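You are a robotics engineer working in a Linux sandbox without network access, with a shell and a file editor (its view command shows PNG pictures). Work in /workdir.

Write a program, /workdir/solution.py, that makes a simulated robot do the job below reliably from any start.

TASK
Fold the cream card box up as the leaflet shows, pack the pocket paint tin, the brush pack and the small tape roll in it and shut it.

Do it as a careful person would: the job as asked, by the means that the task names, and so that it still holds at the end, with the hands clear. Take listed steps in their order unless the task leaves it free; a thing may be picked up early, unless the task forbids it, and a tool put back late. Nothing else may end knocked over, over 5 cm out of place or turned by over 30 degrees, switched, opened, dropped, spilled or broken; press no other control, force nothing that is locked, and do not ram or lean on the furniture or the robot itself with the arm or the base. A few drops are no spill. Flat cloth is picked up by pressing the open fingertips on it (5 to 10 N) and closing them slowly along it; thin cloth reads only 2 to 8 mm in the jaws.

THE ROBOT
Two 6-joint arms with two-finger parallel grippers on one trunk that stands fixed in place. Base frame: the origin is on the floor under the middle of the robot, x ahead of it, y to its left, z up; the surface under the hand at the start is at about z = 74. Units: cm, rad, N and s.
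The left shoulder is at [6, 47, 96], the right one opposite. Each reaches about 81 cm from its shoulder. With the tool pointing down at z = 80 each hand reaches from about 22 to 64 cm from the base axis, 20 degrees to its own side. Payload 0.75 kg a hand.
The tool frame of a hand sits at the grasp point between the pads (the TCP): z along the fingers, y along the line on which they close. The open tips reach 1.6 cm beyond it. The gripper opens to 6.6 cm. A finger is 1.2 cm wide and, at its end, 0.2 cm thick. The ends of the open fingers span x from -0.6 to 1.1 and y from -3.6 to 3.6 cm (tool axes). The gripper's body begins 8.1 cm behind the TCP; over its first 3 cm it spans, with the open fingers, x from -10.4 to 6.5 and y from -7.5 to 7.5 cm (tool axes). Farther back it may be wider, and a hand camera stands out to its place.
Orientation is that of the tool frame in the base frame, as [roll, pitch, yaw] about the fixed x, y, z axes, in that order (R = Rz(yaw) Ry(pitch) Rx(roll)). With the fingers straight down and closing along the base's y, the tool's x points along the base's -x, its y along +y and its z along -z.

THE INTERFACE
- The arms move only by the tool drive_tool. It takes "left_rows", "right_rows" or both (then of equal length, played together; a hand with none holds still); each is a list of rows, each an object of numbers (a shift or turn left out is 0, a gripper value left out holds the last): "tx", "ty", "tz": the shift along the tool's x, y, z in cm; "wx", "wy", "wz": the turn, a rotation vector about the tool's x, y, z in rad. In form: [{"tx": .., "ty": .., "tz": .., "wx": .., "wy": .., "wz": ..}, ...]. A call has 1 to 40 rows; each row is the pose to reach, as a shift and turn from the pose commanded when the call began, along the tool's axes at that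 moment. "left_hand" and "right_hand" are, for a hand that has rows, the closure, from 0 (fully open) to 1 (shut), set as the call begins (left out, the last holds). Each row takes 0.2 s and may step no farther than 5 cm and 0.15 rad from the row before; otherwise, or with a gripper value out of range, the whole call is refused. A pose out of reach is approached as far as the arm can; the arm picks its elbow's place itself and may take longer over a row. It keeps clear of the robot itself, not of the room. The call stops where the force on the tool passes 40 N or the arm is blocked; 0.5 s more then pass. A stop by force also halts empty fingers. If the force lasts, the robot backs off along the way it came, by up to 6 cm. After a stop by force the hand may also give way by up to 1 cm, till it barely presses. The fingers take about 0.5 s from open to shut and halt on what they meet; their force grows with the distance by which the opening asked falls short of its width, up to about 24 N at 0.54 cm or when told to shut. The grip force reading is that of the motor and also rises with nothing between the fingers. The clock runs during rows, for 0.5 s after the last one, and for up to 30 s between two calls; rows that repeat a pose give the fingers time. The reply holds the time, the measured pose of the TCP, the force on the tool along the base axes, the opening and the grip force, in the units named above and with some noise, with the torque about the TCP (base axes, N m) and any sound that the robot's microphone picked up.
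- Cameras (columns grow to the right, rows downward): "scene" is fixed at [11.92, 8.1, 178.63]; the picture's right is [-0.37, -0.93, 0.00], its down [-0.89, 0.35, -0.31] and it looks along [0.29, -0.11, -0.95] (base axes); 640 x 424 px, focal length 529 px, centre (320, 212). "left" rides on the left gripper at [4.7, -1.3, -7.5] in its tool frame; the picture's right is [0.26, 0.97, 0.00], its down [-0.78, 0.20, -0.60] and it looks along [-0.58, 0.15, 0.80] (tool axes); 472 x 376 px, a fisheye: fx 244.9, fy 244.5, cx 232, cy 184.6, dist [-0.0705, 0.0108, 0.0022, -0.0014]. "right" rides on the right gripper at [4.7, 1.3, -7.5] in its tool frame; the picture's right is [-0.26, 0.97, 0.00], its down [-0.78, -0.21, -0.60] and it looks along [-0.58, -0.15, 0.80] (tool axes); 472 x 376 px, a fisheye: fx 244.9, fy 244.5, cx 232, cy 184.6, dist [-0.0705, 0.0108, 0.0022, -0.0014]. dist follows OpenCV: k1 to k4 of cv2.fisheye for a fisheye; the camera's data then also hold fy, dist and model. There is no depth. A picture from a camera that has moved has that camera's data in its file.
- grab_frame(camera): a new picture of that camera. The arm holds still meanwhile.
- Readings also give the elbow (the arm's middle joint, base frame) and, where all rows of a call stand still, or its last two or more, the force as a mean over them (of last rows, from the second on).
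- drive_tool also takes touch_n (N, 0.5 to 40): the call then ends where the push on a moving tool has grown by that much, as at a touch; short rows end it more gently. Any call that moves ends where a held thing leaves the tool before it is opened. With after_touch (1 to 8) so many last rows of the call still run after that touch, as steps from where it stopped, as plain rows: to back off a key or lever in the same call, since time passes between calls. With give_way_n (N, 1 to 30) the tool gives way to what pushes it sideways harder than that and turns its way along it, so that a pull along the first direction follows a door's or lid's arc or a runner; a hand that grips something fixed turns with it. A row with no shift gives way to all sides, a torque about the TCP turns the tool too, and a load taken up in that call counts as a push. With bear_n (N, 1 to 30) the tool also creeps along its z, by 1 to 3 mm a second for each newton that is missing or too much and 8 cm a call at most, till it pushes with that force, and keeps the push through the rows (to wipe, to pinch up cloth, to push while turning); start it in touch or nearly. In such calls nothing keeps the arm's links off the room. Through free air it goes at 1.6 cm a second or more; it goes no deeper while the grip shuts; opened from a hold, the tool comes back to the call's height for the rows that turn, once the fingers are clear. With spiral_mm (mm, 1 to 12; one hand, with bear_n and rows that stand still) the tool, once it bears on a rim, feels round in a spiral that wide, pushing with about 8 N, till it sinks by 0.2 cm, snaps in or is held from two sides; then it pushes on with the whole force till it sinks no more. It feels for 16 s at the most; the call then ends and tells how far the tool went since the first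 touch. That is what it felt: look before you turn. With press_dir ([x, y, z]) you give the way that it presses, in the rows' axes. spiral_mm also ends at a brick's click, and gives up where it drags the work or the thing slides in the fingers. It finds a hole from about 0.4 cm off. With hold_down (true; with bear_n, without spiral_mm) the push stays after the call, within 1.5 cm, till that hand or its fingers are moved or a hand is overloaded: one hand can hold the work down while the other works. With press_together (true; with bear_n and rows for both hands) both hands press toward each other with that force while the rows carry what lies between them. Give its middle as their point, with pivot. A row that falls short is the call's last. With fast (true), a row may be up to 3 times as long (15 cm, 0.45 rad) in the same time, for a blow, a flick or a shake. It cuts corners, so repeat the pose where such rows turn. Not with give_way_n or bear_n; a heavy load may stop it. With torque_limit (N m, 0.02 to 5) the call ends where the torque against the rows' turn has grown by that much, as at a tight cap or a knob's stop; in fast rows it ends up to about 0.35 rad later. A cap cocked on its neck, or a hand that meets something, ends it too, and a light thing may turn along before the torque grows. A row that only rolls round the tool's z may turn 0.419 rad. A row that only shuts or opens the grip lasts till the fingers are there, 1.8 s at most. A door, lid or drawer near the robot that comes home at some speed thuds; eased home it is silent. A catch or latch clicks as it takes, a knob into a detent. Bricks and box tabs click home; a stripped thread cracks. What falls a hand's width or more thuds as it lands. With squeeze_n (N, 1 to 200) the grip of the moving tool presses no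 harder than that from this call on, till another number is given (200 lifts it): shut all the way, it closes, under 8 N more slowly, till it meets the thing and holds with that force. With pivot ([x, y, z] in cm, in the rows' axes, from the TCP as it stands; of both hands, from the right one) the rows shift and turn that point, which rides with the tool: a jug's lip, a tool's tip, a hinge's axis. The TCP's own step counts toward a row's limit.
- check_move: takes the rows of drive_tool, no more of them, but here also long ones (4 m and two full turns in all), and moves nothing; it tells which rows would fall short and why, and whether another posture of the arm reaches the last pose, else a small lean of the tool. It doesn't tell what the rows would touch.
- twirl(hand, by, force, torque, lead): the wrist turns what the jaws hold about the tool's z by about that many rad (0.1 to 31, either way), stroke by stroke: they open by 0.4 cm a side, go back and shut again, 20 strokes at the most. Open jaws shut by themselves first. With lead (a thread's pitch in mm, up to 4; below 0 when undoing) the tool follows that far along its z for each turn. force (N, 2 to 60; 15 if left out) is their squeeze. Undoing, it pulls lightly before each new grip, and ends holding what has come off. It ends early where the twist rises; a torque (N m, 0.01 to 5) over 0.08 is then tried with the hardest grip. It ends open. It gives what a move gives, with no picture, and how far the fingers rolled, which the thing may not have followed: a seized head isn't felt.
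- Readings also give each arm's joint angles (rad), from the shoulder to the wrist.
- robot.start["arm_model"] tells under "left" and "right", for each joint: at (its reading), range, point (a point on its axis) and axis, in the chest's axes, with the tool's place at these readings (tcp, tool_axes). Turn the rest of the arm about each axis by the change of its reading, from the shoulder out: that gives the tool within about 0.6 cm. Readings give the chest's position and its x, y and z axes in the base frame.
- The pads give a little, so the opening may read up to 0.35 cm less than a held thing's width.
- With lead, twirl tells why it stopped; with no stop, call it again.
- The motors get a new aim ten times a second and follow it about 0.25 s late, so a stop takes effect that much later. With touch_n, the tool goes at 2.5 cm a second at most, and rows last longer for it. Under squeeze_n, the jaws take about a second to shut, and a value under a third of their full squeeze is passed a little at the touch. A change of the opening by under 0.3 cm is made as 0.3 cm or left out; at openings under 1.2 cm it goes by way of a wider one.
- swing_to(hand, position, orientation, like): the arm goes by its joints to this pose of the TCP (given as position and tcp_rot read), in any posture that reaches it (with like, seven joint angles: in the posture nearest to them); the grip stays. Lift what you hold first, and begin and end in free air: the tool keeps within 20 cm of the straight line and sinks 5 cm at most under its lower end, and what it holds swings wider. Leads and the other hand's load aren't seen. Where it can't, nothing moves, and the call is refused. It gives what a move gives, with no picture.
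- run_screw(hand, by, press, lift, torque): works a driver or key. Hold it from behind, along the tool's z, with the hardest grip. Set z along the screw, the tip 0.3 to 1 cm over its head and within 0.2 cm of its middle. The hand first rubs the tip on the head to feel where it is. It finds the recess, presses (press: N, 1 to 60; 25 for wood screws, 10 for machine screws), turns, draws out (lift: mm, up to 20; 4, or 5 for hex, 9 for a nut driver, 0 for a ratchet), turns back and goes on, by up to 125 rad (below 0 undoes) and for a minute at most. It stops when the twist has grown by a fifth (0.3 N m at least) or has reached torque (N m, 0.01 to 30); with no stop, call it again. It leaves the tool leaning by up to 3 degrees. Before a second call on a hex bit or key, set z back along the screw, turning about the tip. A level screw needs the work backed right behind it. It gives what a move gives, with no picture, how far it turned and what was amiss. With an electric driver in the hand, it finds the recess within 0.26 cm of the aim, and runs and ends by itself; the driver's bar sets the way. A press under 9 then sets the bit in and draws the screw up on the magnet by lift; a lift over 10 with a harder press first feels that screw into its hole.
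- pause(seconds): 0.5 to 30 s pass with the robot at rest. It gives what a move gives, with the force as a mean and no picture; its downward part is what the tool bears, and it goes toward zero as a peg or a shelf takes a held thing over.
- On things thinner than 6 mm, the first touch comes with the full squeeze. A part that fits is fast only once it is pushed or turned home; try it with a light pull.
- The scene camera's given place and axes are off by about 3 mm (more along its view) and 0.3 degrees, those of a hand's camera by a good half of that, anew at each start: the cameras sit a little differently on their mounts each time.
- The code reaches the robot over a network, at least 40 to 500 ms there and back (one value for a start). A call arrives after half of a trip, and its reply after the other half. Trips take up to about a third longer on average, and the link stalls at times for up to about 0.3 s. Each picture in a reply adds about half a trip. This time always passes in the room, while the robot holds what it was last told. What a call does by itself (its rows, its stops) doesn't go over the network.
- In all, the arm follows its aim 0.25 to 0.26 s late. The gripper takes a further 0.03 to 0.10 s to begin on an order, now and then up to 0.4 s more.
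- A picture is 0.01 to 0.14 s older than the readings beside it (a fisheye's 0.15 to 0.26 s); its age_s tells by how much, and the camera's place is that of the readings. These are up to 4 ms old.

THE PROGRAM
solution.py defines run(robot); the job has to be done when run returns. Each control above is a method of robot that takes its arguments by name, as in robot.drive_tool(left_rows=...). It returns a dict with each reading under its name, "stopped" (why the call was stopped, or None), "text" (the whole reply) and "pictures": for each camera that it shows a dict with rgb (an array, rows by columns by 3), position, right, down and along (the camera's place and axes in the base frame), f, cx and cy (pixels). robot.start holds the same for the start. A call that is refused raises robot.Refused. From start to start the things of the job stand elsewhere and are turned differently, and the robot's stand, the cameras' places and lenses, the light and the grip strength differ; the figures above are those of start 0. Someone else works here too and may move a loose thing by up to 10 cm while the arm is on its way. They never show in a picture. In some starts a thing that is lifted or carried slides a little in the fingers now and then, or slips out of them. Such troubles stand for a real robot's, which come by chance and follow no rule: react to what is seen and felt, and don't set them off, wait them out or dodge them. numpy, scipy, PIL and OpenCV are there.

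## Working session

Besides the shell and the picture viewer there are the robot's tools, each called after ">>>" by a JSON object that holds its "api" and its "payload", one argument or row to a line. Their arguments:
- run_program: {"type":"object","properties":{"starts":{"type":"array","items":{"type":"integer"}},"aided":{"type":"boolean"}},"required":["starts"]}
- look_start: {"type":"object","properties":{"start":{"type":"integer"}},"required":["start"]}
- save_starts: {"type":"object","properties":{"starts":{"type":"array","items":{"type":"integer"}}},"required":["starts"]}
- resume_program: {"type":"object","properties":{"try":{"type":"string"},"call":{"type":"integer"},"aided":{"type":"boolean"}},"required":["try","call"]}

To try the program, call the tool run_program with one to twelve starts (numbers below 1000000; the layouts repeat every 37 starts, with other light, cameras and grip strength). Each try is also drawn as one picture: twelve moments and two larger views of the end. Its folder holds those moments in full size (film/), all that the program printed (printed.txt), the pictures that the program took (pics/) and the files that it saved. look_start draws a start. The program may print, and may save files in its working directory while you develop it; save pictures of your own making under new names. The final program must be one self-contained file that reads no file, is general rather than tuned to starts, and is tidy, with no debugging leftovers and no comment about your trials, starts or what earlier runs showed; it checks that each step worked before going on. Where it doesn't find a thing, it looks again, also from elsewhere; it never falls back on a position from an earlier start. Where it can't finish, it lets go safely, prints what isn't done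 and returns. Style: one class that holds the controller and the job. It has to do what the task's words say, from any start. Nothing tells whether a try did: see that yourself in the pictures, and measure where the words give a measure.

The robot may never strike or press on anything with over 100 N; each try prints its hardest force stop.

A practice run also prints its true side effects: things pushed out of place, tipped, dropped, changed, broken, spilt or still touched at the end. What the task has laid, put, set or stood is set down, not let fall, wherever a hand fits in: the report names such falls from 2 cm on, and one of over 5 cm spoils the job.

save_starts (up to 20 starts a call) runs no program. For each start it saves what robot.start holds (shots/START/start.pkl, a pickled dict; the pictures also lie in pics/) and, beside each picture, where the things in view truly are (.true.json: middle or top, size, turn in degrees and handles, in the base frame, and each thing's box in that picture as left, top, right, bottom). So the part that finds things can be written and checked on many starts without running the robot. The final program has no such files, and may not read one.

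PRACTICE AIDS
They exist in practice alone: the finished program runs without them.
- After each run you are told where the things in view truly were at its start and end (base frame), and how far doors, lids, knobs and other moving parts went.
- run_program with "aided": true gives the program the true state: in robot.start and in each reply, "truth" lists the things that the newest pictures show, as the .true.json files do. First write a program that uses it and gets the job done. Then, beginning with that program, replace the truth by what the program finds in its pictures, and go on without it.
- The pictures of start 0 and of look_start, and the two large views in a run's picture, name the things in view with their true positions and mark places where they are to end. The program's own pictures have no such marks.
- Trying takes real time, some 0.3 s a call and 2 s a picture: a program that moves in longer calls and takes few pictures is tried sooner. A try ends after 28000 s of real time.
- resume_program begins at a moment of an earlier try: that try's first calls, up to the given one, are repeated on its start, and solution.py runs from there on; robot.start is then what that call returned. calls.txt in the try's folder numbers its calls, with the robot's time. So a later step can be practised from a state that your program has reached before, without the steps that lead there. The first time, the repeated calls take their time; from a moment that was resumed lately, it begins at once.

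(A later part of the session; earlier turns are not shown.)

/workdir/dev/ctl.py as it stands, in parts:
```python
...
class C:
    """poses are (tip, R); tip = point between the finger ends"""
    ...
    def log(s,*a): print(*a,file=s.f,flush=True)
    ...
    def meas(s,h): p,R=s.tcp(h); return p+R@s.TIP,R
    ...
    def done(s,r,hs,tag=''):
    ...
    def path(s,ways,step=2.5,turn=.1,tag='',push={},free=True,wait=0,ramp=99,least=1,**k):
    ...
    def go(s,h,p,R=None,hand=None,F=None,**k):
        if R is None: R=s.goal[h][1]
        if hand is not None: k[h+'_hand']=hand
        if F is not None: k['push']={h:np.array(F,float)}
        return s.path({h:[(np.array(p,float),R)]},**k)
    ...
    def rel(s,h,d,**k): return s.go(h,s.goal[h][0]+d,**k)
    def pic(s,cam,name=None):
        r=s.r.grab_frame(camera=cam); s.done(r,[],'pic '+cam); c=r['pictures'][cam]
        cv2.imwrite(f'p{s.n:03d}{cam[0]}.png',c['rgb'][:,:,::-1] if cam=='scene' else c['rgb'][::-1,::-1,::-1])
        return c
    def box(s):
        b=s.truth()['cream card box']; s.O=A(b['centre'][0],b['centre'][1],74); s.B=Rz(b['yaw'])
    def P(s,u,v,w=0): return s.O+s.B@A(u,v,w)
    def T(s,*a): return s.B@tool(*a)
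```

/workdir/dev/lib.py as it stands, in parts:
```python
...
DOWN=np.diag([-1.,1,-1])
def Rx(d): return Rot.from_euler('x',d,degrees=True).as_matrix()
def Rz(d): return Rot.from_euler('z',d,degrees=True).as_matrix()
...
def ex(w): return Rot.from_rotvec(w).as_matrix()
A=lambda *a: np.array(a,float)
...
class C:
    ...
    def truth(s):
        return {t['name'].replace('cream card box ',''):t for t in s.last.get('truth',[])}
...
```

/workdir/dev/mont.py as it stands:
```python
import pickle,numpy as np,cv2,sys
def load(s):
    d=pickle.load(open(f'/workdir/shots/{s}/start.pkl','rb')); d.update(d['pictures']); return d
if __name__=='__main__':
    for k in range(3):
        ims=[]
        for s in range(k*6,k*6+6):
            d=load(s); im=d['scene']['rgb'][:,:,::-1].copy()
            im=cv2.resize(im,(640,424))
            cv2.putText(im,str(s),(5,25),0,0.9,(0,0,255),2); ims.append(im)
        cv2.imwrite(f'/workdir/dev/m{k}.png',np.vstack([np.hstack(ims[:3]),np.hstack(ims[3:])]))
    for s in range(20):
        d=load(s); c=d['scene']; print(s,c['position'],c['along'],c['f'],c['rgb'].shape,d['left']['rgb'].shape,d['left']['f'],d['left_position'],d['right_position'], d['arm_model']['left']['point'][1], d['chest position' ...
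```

View /workdir/dev/a.png

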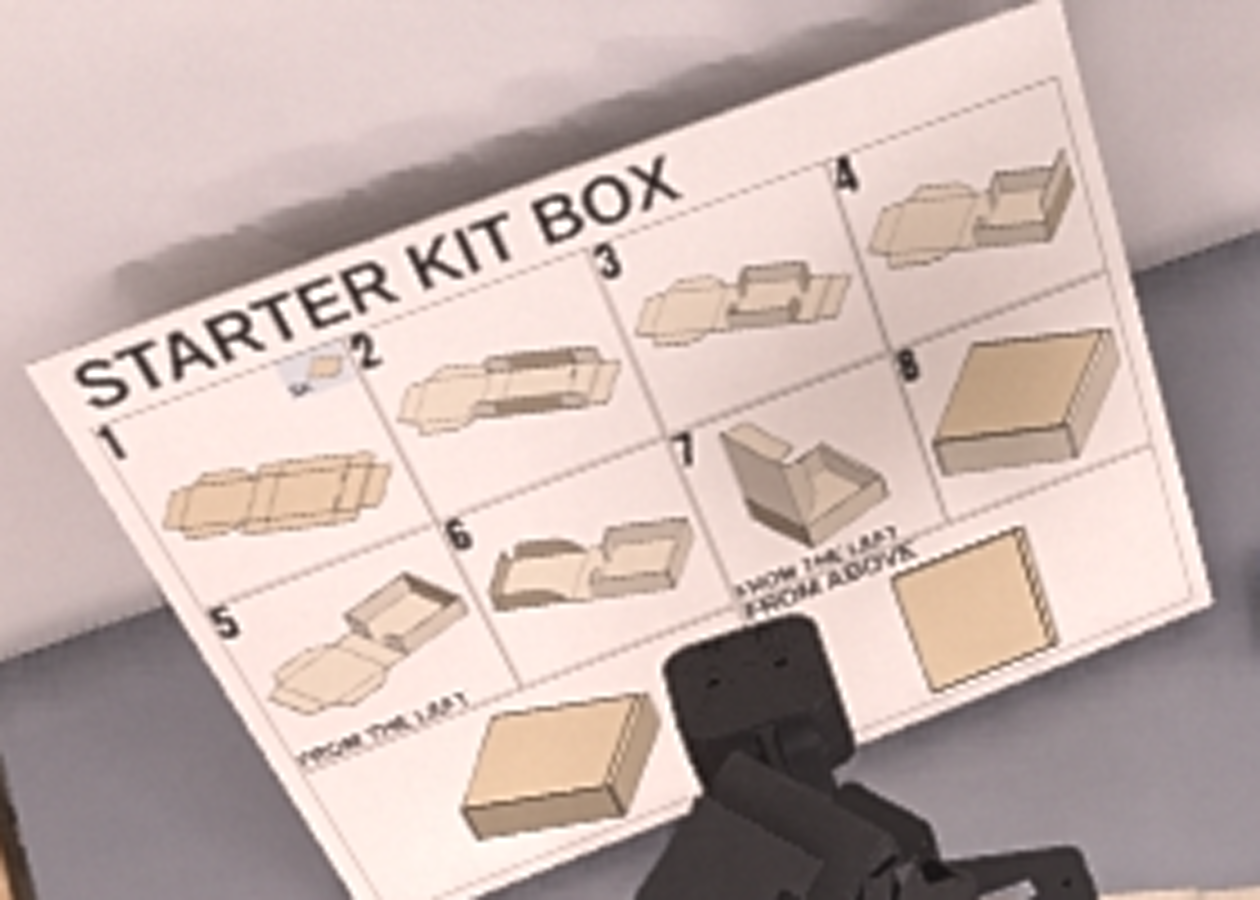

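View /workdir/runs/013_start13/film.png

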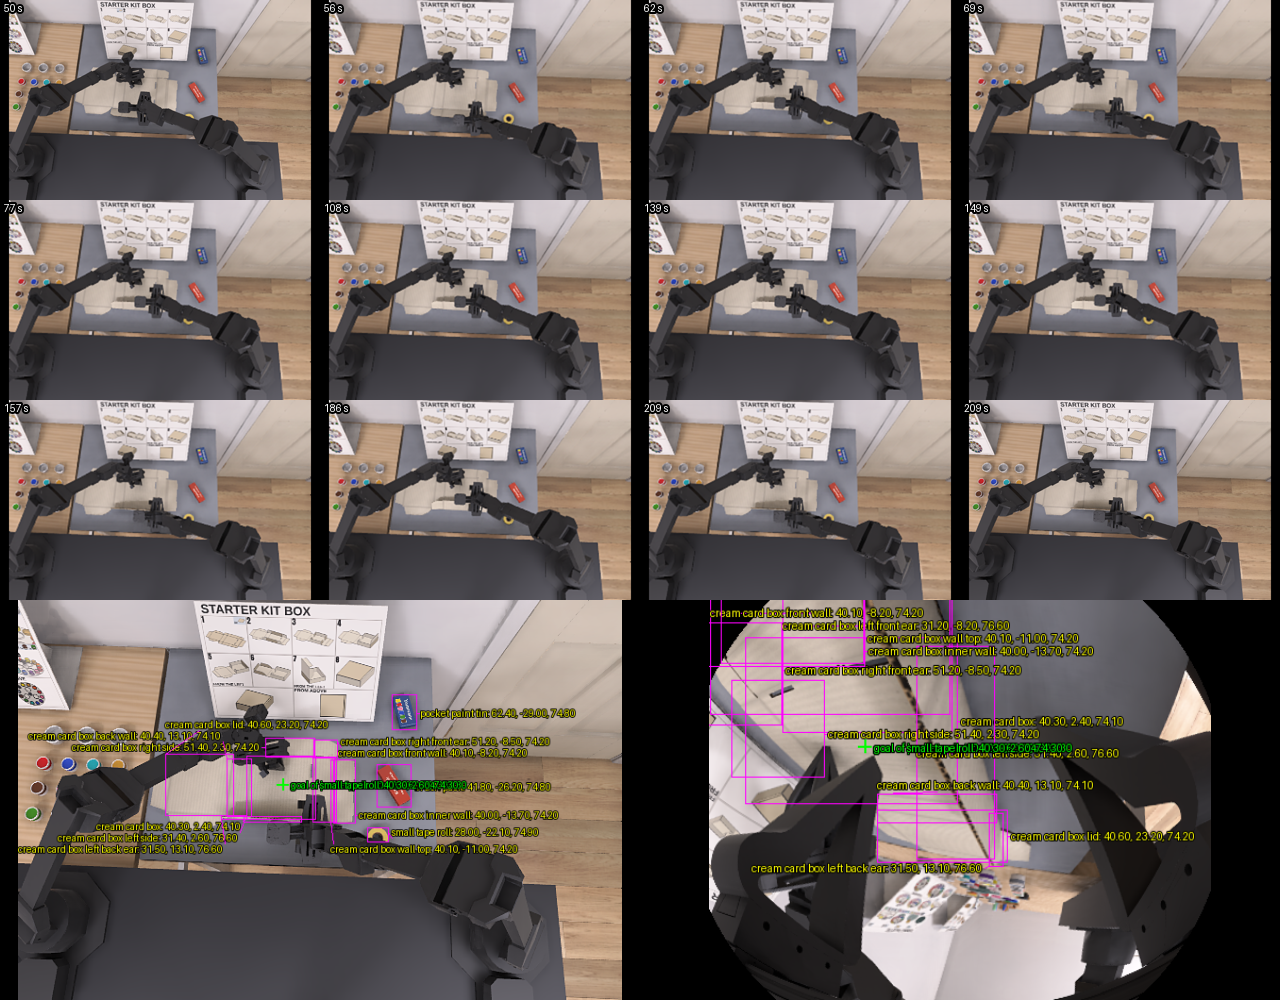

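```bash
cd /workdir/dev; cat > tab.py <<'E'
from cam import *
from lib import *
for s in range(20):
    t=truth(s); b=t['cream card box']; O=A(*b['centre']); B=Rz(b['yaw'])
    m=f"{s:2d} c{O[:2]} yaw{b['yaw']:4.0f} |"
    for n in ['pocket paint tin','brush pack','small tape roll']:
        if n in t: p=A(*t[n]['centre']); m+=f" {p[:2].round().astype(int)}{t[n]['yaw']%180:4.0f} b{(B.T@(p-O))[:2].round().astype(int)} |"
        else: m+=' none |'
    print(m, [k for k in t if k not in ('pocket paint tin','brush pack','small tape roll') and 'moves' not in t[k] and 'box' not in k and k!='inside'])
E
python3 tab.py; python3 -c "
from mont import load
import numpy as np
d=load(0); m=d['arm_model']['left']; print(np.array(m['range']).round(2).tolist()); print(m['point'],m['axis'],m['at'])"
```

```text
 0 c[36.5  7.1] yaw -17 | [ 58 -17]  77 b[ 28 -17] | [ 38 -21] 130 b[ 10 -26] | [ 28 -18]   4 b[  0 -27] | []
 1 c[36.8 12.5] yaw   7 | [ 35 -21]  71 b[ -6 -33] | [ 48 -20]  43 b[  8 -34] | [ 50 -10] 159 b[ 10 -24] | []
 2 c[38.2 12.1] yaw  18 | [ 53 -14]  55 b[  6 -30] | [ 40 -17]  59 b[ -7 -28] | [ 28 -18] 139 b[-19 -25] | []
 3 c[38.8 17.7] yaw  36 | [ 64 -14] 178 b[  2 -41] | [34 -6] 169 b[-18 -16] | [ 34 -15]  36 b[-23 -24] | []
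 4 c[44.3  5.4] yaw  -7 | [ 63 -18] 123 b[ 22 -21] | [ 42 -20] 140 b[  1 -25] | [ 27 -16] 123 b[-14 -23] | []
 5 c[45.4 14.1] yaw  25 | [ 53 -10] 112 b[ -3 -25] | [35 -9]  17 b[-19 -17] | [ 31 -17] 177 b[-26 -22] | []
 6 c[44.6  6.9] yaw -19 | [ 61 -18]   4 b[ 23 -18] | [ 49 -20] 131 b[ 13 -24] | [ 36 -17]  62 b[  0 -25] | []
 7 c[40.8 24.9] yaw -16 | [53 -8]  91 b[ 21 -28] | [34  1]  22 b[  0 -25] | [38 -9] 159 b[  7 -33] | []
 8 c[38.8  5.5] yaw  32 | [ 49 -17]  48 b[ -3 -24] | [ 26 -20]  92 b[-24 -15] | [ 34 -21] 145 b[-18 -20] | []
 9 c[45.7 14.8] yaw  -4 | [ 56 -13]  56 b[ 12 -27] | [ 47 -13]  86 b[  3 -28] | [ 35 -14] 178 b[ -9 -30] | []
10 c[44.5 18.7] yaw  -6 | [60 -8] 149 b[ 18 -25] | [50 -9]  98 b[  8 -27] | [ 62 -18] 123 b[ 21 -35] | []
11 c[44.7 10.7] yaw   8 | [ 57 -14] 134 b[  8 -26] | [ 40 -15] 128 b[ -8 -25] | [ 31 -21] 178 b[-18 -30] | []
12 c[38.9 -4.8] yaw  17 | [ 41 -30] 145 b[ -6 -24] | [ 54 -30]  89 b[  8 -28] | [ 29 -28]  75 b[-16 -19] | []
13 c[39.9  2. ] yaw   0 | [ 62 -29]  14 b[ 22 -31] | [ 42 -26]  32 b[  2 -28] | [ 28 -22] 157 b[-12 -24] | []
14 c[37.8 10.7] yaw  -7 | [ 36 -15]  60 b[  2 -26] | [ 50 -14]  90 b[ 15 -23] | [ 57 -19]  65 b[ 23 -27] | []
15 c[43.4 24.2] yaw  -7 | [38 -8]  92 b[ -2 -32] | [57 -3] 112 b[ 16 -25] | [ 31 -18] 144 b[ -7 -43] | []
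16 c[35.1  8.8] yaw  13 | [ 52 -22]  89 b[  9 -34] | [ 44 -19]  75 b[  2 -29] | [ 30 -18] 120 b[-10 -25] | []
17 c[39.6 13.9] yaw   3 | [ 58 -20] 169 b[ 16 -35] | [ 45 -19]  64 b[  4 -33] | [ 35 -15]  64 b[ -6 -28] | []
18 c[41.6  3.2] yaw   8 | [ 67 -26]  71 b[ 21 -33] | [ 59 -20] 101 b[ 14 -25] | [ 39 -22]  12 b[ -6 -25] | []
19 c[44.6  8.3] yaw  -7 | [ 57 -24]  21 b[ 16 -31] | [ 42 -25] 158 b[  1 -34] | [ 47 -16]   6 b[  6 -24] | []
[[-3.05, 3.05], [-1.82, 1.22], [0.0, 0.0], [0.03, 3.11], [-3.05, 3.05], [-1.83, 2.2], [-3.05, 3.05]]
[[6.0, 47.0, -4.8], [6.0, 47.0, 0.0], [6.0, 47.0, 0.0], [15.98, 33.89, 25.77], [28.06, 18.0, 27.02], [34.11, 10.06, 27.64], [34.01, 10.2, 17.17]] [[0.0, 0.0, -1.0], [0.7958, 0.6056, 0.0], [0.0, 0.0, 0.0], [0.7958, 0.6056, 0.0], [-0.6044, 0.7943, -0.0623], [0.7958, 0.6056, 0.0001], [0.0096, -0.0127, 0.9999]] [0.92031, 0.3728, 0.0, 1.13551, 0.0, 1.64916, 0.91926]
```

View /workdir/dev/m0.png

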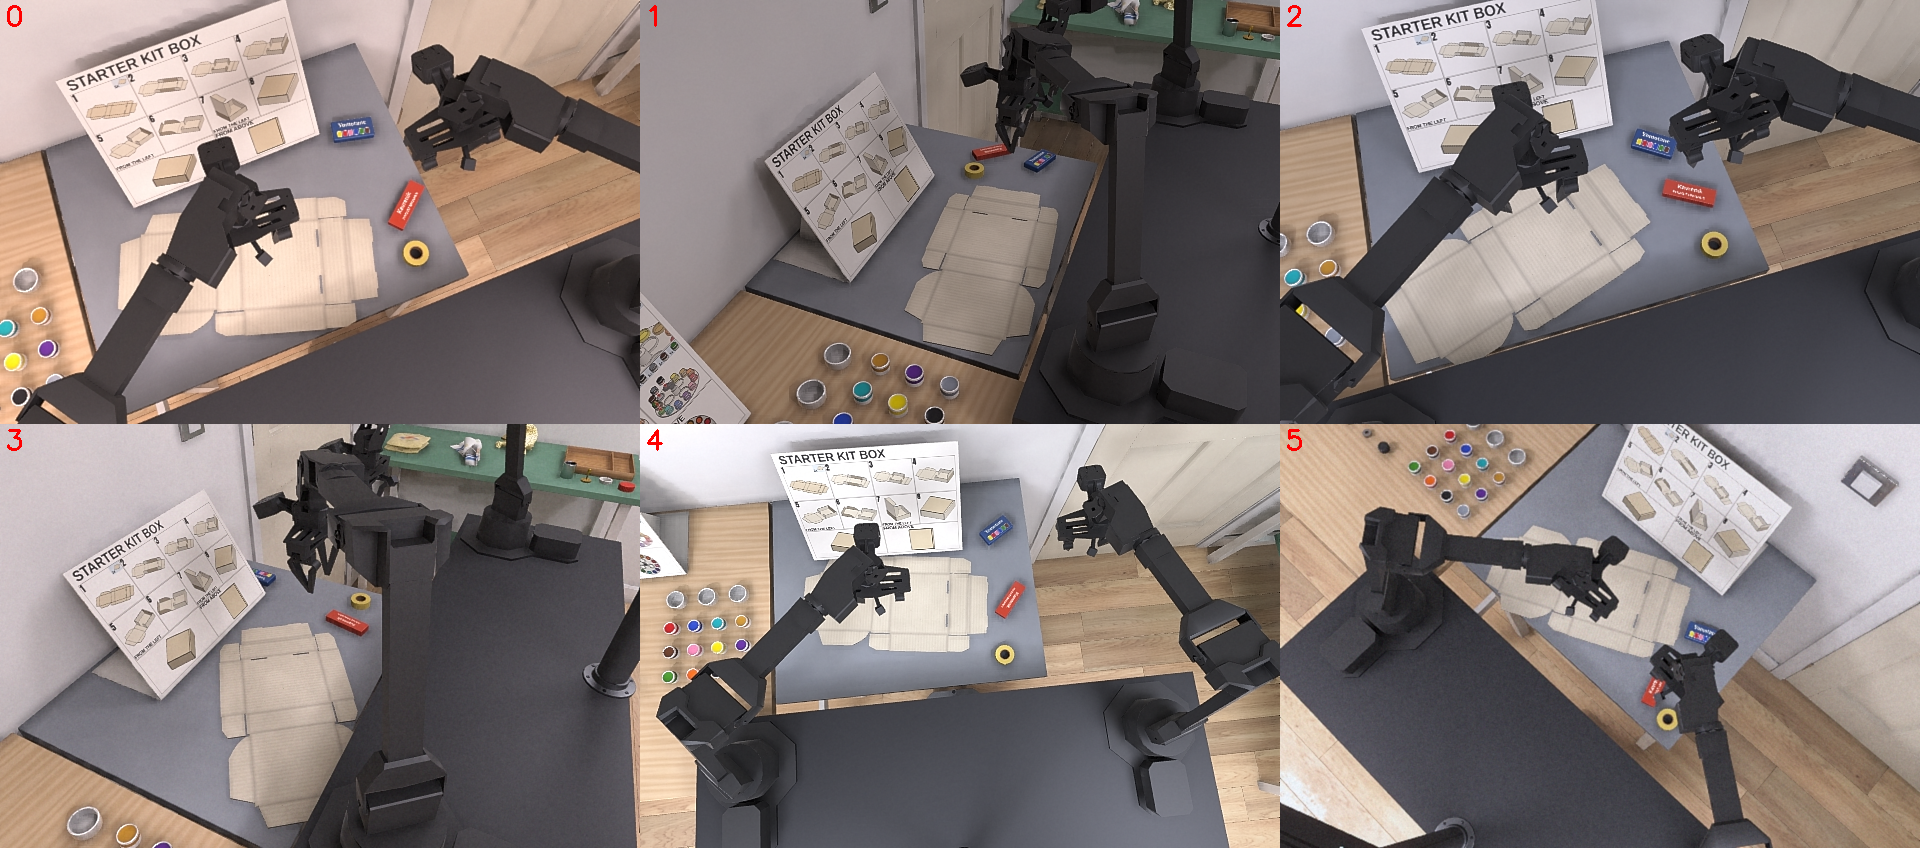

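```bash
cd /workdir; cat > solution.py <<'E'
import sys,time; sys.path.insert(0,'/workdir/dev')
from ctl import *
W=A(0,0,1)
def run(robot):
    c=C(robot); c.box(); P=c.P; h='left'
    c.go('right',A(30,-35,100))
    n=c.B@A(1,0,0); ax=np.cross(n,W); R0=c.B@Rx(-12)@Rz(90)@DOWN
    if R0[:,0]@c.B[:,1]<0: R0=c.B@Rx(-12)@Rz(-90)@DOWN
    sg=np.sign(R0[:,1]@n)
    def pose(p,phi,g=6.6,which=-1):
        R=ex(ax*np.radians(phi))@R0; return p-R@A(0,sg*which*g/2,0),R
    def fing(which):
        p,R=c.meas(h); return c.B.T@(p+R@A(0,sg*which*c.last[h+'_finger_gap']/2,0)-c.O)
    def say(t): c.log('   ',t,'anchor',fing(-1),'outer',fing(1),'grip',c.last[h+'_grasp_force'])
    v=3
    c.go(h,*pose(P(14.4,v,6),-8,which=1))
    c.go(h,*pose(P(14.4,v,1.2),-8,which=1),step=1)
    c.go(h,*pose(P(14.4,v,0),-8,which=1),step=.3,F=(0,0,-8)); say('touch')
    zo=fing(1)[2]
    c.go(h,*pose(P(14.4,v,1),-8,which=1),step=.5)
    a=P(7.8,v,zo+.3); phi=4
    c.go(h,*pose(a+W*.8,phi),turn=.05)
    c.go(h,*pose(a,phi),step=.3,F=(0,0,-18),least=4); say('anchor')
    for i in range(4):
        d=fing(1)[2]-zo
        if d<.06: break
        phi-=np.degrees((d-.02)/6.6)
        c.go(h,*pose(a,phi),F=(0,0,-18),least=3); say('phi %.1f'%phi)
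    c.pic(h)
    for bite in range(3):
        c.go(h,*pose(a,phi),F=(0,0,-18),least=8,hand=1.0,squeeze_n=8); say('squeeze')
        for ph in (8,20,35,45):
            g=c.last[h+'_finger_gap']
            c.go(h,*pose(a,ph,g),F=(0,0,-18),turn=.04); say('roll %d'%ph)
        c.done(robot.pause(seconds=2),[],'pause')
        c.pic(h)
        c.go(h,*pose(a,45),F=(0,0,-18),least=4,hand=0.); say('open')
        phi=3
        c.path({h:[pose(a,x) for x in (35,25,15,phi)]},push={h:A(0,0,-18)}); say('back')
    c.rel(h,W*8)
E
```

```text
(no output)
```

>>> {"api": "run_program", "payload": {
  "starts": [13],
  "aided": true
}}

```text
start 13: the program ran to its end; ended at 81 s after 36 calls; force stops 0; side effects: none; picture: runs/014_start13/film.png
truly, at the start (base frame, cm): cream card box middle [39.9, 2.0, 74.1], turned 0.0 degrees; pocket paint tin middle [62.4, -29.0, 74.8], turned -166.0 degrees; cream card box inside top [39.9, 2.2, 74.3], turned 0.0 degrees; brush pack middle [41.8, -26.2, 74.8], turned 32.0 degrees; small tape roll middle [28.0, -22.1, 74.9], turned 157.0 degrees; cream card box left side middle [28.8, 2.1, 74.1], turned to 0.0 degrees (shut 90.0, open 0.0); cream card box front wall middle [39.9, -8.6, 74.1], turned to -0.0 degrees (shut 90.0, open 0.0); cream card box back wall middle [39.9, 12.7, 74.1], turned to -0.0 degrees (shut 90.0, open 0.0); cream card box left front ear middle [28.8, -8.7, 74.1], turned to -0.0 degrees (shut 90.0, open 0.0); cream card box left back ear middle [28.8, 12.7, 74.1], turned to 0.0 degrees (shut 90.0, open 0.0); cream card box wall top middle [39.9, -11.4, 74.1], turned to -0.0 degrees (shut 90.0, open 0.0); cream card box right side middle [51.0, 2.0, 74.1], turned to 0.0 degrees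 (shut 90.0, open 0.0); cream card box inner wall middle [39.9, -14.1, 74.1], turned to 0.0 degrees (shut 90.0, open 0.0); cream card box right front ear middle [51.0, -8.7, 74.1], turned to -0.0 degrees (shut 90.0, open 0.0); cream card box right back ear middle [51.0, 12.6, 74.1], turned to 0.0 degrees (shut 90.0, open 0.0); cream card box lid middle [40.0, 22.8, 74.1], turned to 0.0 degrees (shut 90.0, open 0.0)
truly, at the end (base frame, cm): cream card box middle [39.9, 2.0, 74.1], turned 0.0 degrees; pocket paint tin middle [62.4, -29.0, 74.8], turned -166.0 degrees; cream card box inside top [39.9, 2.2, 74.3], turned 0.0 degrees; brush pack middle [41.8, -26.2, 74.8], turned 32.0 degrees; small tape roll middle [28.0, -22.1, 74.9], turned 157.0 degrees; cream card box right side middle [51.0, 2.0, 74.1], turned to 0.0 degrees (shut 90.0, open 0.0); cream card box right back ear middle [51.0, 12.6, 74.1], turned to 0.0 degrees (shut 90.0, open 0.0); box leaflet middle [68.6, 0.2, 87.3], turned -89.0 degrees; cream card box back wall middle [39.9, 12.7, 74.1], turned to -0.0 degrees (shut 90.0, open 0.0); cream card box right front ear middle [51.0, -8.7, 74.1], turned to -0.0 degrees (shut 90.0, open 0.0); cream card box right lid wing middle [50.0, 23.1, 74.1], turned to 0.0 degrees (shut 90.0, open 0.0); cream card box front wall middle [39.9, -8.6, 74.1], turned to -0.0 degrees (shut 90.0, open 0.0); cream card box lid middle [40.0, 22.8, 74.1], turned to 0.0 degrees (shut 90.0, open 0.0); cream card box wall top middle [39.9, -11.4, 74.1], turned to -0.0 degrees (shut 90.0, open 0.0); cream card box left side middle [28.8, 2.1, 74.1], turned to 0.0 degrees (shut 90.0, open 0.0); cream card box left back ear middle [28.8, 12.7, 74.1], turned to 0.0 degrees (shut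 90.0, open 0.0)
truly, parts that move: cream card box left side turns from 90 (shut) to 0 (open) degrees: 0 at the start, 0 to 0 on the way, 0 at the end; cream card box front wall turns from 90 (shut) to 0 (open) degrees: -0 at the start, -0 to -0 on the way, -0 at the end; cream card box back wall turns from 90 (shut) to 0 (open) degrees: -0 at the start, -0 to -0 on the way, -0 at the end; cream card box left front ear turns from 90 (shut) to 0 (open) degrees: -0 at the start, -0 to -0 on the way, -0 at the end; cream card box left back ear turns from 90 (shut) to 0 (open) degrees: 0 at the start, 0 to 0 on the way, 0 at the end; cream card box wall top turns from 90 (shut) to 0 (open) degrees: -0 at the start, -0 to -0 on the way, -0 at the end; cream card box right side turns from 90 (shut) to 0 (open) degrees: 0 at the start, 0 to 0 on the way, 0 at the end; cream card box inner wall turns from 90 (shut) to 0 (open) degrees: 0 at the start, 0 to 0 on the way, 0 at the end
```

```bash
cd /workdir/dev; ./lg | cut -c1-170
```

```text
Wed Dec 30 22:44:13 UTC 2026
/workdir/runs/014_start13
#1 r[ -9.95 -37.14 25.93] e[-0.05 -0.14 -0.07] F[8 3 3] g6.6 B[39.9,2.0,74.1],0.0,0
  reach left [50.04  4.75 81.38] 1.5
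  reach left [51.03  5.   80.46] 1.0
#2 l[11.81 2.71 13.79] e[ 0.68 -0.29 7.33] F[-11 9 3] g6.6 B[39.9,2.0,74.1],0.0,0
  reach left [51.03  5.   79.5 ] 4.6
  reach left [51.03  5.   78.54] 11.2
  reach left [51.03  5.   77.58] 11.9
  reach left [51.03  5.   76.62] 12.7
  reach left [51.03  5.   75.66] 13.5
#3 l[10.18 3.51 12.29] e[-0.96 0.51 10.63] F[11 -8 -1] g6.6 B[39.9,2.0,74.1],0.0,0
  reach left [51.03  5.   75.36] 7.0
  reach left [51.03  5.   75.06] 7.2
  reach left [51.03  5.   74.76] 10.5
  reach left [51.03  5.   74.46] 8.7
#4 l[12.45 2.19 9.8 ] e[ 1.32 -0.81 9.34] F[-11 9 9] g6.6 B[39.9,2.0,74.1],0.0,0
    touch anchor [9.15 2.23 9.88] outer [15.75  2.16  9.73] grip 0.1
  reach left [51.03  5.   74.96] 14.2
  reach left [51.03  5.   75.46] 13.7
#5 l[10.38 3.55 13.5 ] e[-0.75 0.55 12.04] F[ 12 -10 -1] g6.6 B[39.9,2.0,74.1],0.0,0
  reach left [51.02  5.   77.38] 2.2
#6 l[11.14 2.91 12.73] e[ 0.05 -0.09 1.67] F[ 16 -13 0] g6.6 B[39.9,2.0,74.1],0.0,0
#7 l[9.77 4.24 6.73] e[-1.32 1.24 -3.53] F[ 3 -2 4] g6.6 B[39.9,2.0,74.1],0.0,0
    anchor anchor [6.47 4.24 6.71] outer [13.07  4.24  6.75] grip 0.1
#8 pic left B[39.9,2.0,74.1],0.0,0
#9 l[9.74 4.07 6.6 ] e[-1.35 1.07 -3.66] F[ 13 -10 -2] g3.3 B[39.9,2.0,74.1],0.0,0
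    squeeze anchor [8.09 4.08 6.58] outer [11.39  4.07  6.62] grip 0.1
#10 l[8.03 4.35 6.33] e[-1.41 1.35 -3.93] F[ 13 -11 -3] g0.8 B[39.9,2.0,74.1],0.0,0
    roll 8 anchor [7.63 4.35 6.31] outer [8.42 4.34 6.36] grip 0.1
#11 l[6.55 4.73 6.27] e[-1.63 1.73 -3.9 ] F[ 9 -10 -4] g0.0 B[39.9,2.0,74.1],0.0,0
    roll 20 anchor [6.55 4.73 6.27] outer [6.55 4.73 6.27] grip 0.1
#12 l[6.49 4.88 6.26] e[-1.31 1.88 -3.77] F[ 8 -9 -4] g0.0 B[39.9,2.0,74.1],0.0,0
    roll 35 anchor [6.49 4.88 6.26] outer [6.49 4.88 6.26] grip 0.1
#13 l[6.51 4.75 6.16] e[-1.29 1.75 -3.88] F[ 3 -3 1] g0.0 B[39.9,2.0,74.1],0.0,0
    roll 45 anchor [6.51 4.75 6.16] outer [6.51 4.75 6.16] grip 0.2
#14 pause B[39.9,2.0,74.1],0.0,0
#15 pic left B[39.9,2.0,74.1],0.0,0
#16 l[9.04 4.5 8.79] e[-1.1 1.5 -3.58] F[-1 2 -4] g6.6 B[39.9,2.0,74.1],0.0,0
    open anchor [6.57 4.57 6.6 ] outer [11.5   4.42 10.98] grip 0.1
#17 l[10.09 4.28 6.67] e[-1. 1.28 -3.53] F[-14 12 0] g6.6 B[39.9,2.0,74.1],0.0,0
    back anchor [6.79 4.31 6.68] outer [13.39  4.25  6.66] grip 0.1
#18 l[10.03 4.16 6.52] e[-1.06 1.16 -3.68] F[ 16 -14 -2] g3.3 B[39.9,2.0,74.1],0.0,0
    squeeze anchor [8.38 4.17 6.53] outer [11.68  4.15  6.51] grip 0.0
#19 l[8.1 4.58 6.22] e[-1.33 1.58 -4.05] F[ 13 -11 -2] g0.0 B[39.9,2.0,74.1],0.0,0
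    roll 8 anchor [8.1  4.58 6.22] outer [8.1  4.58 6.22] grip 0.0
#20 l[6.16 4.77 6.1 ] e[-1.64 1.77 -3.93] F[ 8 -7 -4] g0.0 B[39.9,2.0,74.1],0.0,0
    roll 20 anchor [6.16 4.77 6.1 ] outer [6.16 4.77 6.1 ] grip 0.0
#21 l[6.58 5. 6.15] e[-1.22 2. -3.88] F[ 8 -10 -4] g0.0 B[39.9,2.0,74.1],0.0,0
    roll 35 anchor [6.58 5.   6.15] outer [6.58 5.   6.15] grip 0.1
#22 l[6.74 4.48 6.52] e[-1.06 1.48 -3.52] F[ 1 -1 2] g0.0 B[39.9,2.0,74.1],0.0,0
    roll 45 anchor [6.74 4.48 6.52] outer [6.74 4.48 6.52] grip 0.0
#23 pause B[39.9,2.0,74.1],0.0,0
#24 pic left B[39.9,2.0,74.1],0.0,0
#25 l[9.07 4.69 8.56] e[-1.07 1.69 -3.8 ] F[-1 1 -4] g6.6 B[39.9,2.0,74.1],0.0,0
    open anchor [6.61 4.77 6.37] outer [11.53  4.61 10.76] grip 0.1
#26 l[10.03 4.19 6.69] e[-1.06 1.19 -3.51] F[-13 11 0] g6.6 B[39.9,2.0,74.1],0.0,0
    back anchor [6.73 4.23 6.7 ] outer [13.33  4.16  6.68] grip 0.0
#27 l[10.37 3.92 6.93] e[-0.73 0.92 -3.27] F[ 13 -11 -1] g3.33 B[39.9,2.0,74.1],0.0,0
    squeeze anchor [8.7  3.93 6.92] outer [12.03  3.92  6.94] grip 0.1
#28 l[8.11 4.46 6.26] e[-1.34 1.46 -4.01] F[ 13 -10 -2] g0.07 B[39.9,2.0,74.1],0.0,0
    roll 8 anchor [8.07 4.46 6.25] outer [8.14 4.45 6.26] grip 0.1
#29 l[6.27 4.78 6.19] e[-1.56 1.78 -3.85] F[10 -9 -4] g0.07 B[39.9,2.0,74.1],0.0,0
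    roll 20 anchor [6.24 4.78 6.18] outer [6.3  4.78 6.2 ] grip 0.1
#30 l[6.58 4.82 6.33] e[-1.25 1.82 -3.73] F[ 6 -8 -4] g0.07 B[39.9,2.0,74.1],0.0,0
    roll 35 anchor [6.55 4.82 6.31] outer [6.61 4.82 6.34] grip 0.2
#31 l[6.73 4.52 6.62] e[-1.09 1.52 -3.43] F[ 1 -2 2] g0.07 B[39.9,2.0,74.1],0.0,0
    roll 45 anchor [6.71 4.52 6.6 ] outer [6.76 4.52 6.65] grip 0.1
#32 pause B[39.9,2.0,74.1],0.0,0
#33 pic left B[39.9,2.0,74.1],0.0,0
#34 l[9.01 4.65 8.52] e[-1.12 1.65 -3.85] F[-1 2 -5] g6.55 B[39.9,2.0,74.1],0.0,0
    open anchor [6.56 4.73 6.35] outer [11.46  4.57 10.69] grip 0.1
#35 l[10.04 4.19 6.74] e[-1.05 1.19 -3.46] F[-14 10 0] g6.55 B[39.9,2.0,74.1],0.0,0
    back anchor [6.77 4.22 6.76] outer [13.32  4.15  6.72] grip 0.1
#36 l[11.08 3.23 18.7 ] e[-0.01 0.23 0.49] F[-12 10 -3] g6.55 B[39.9,2.0,74.1],0.0,0
```

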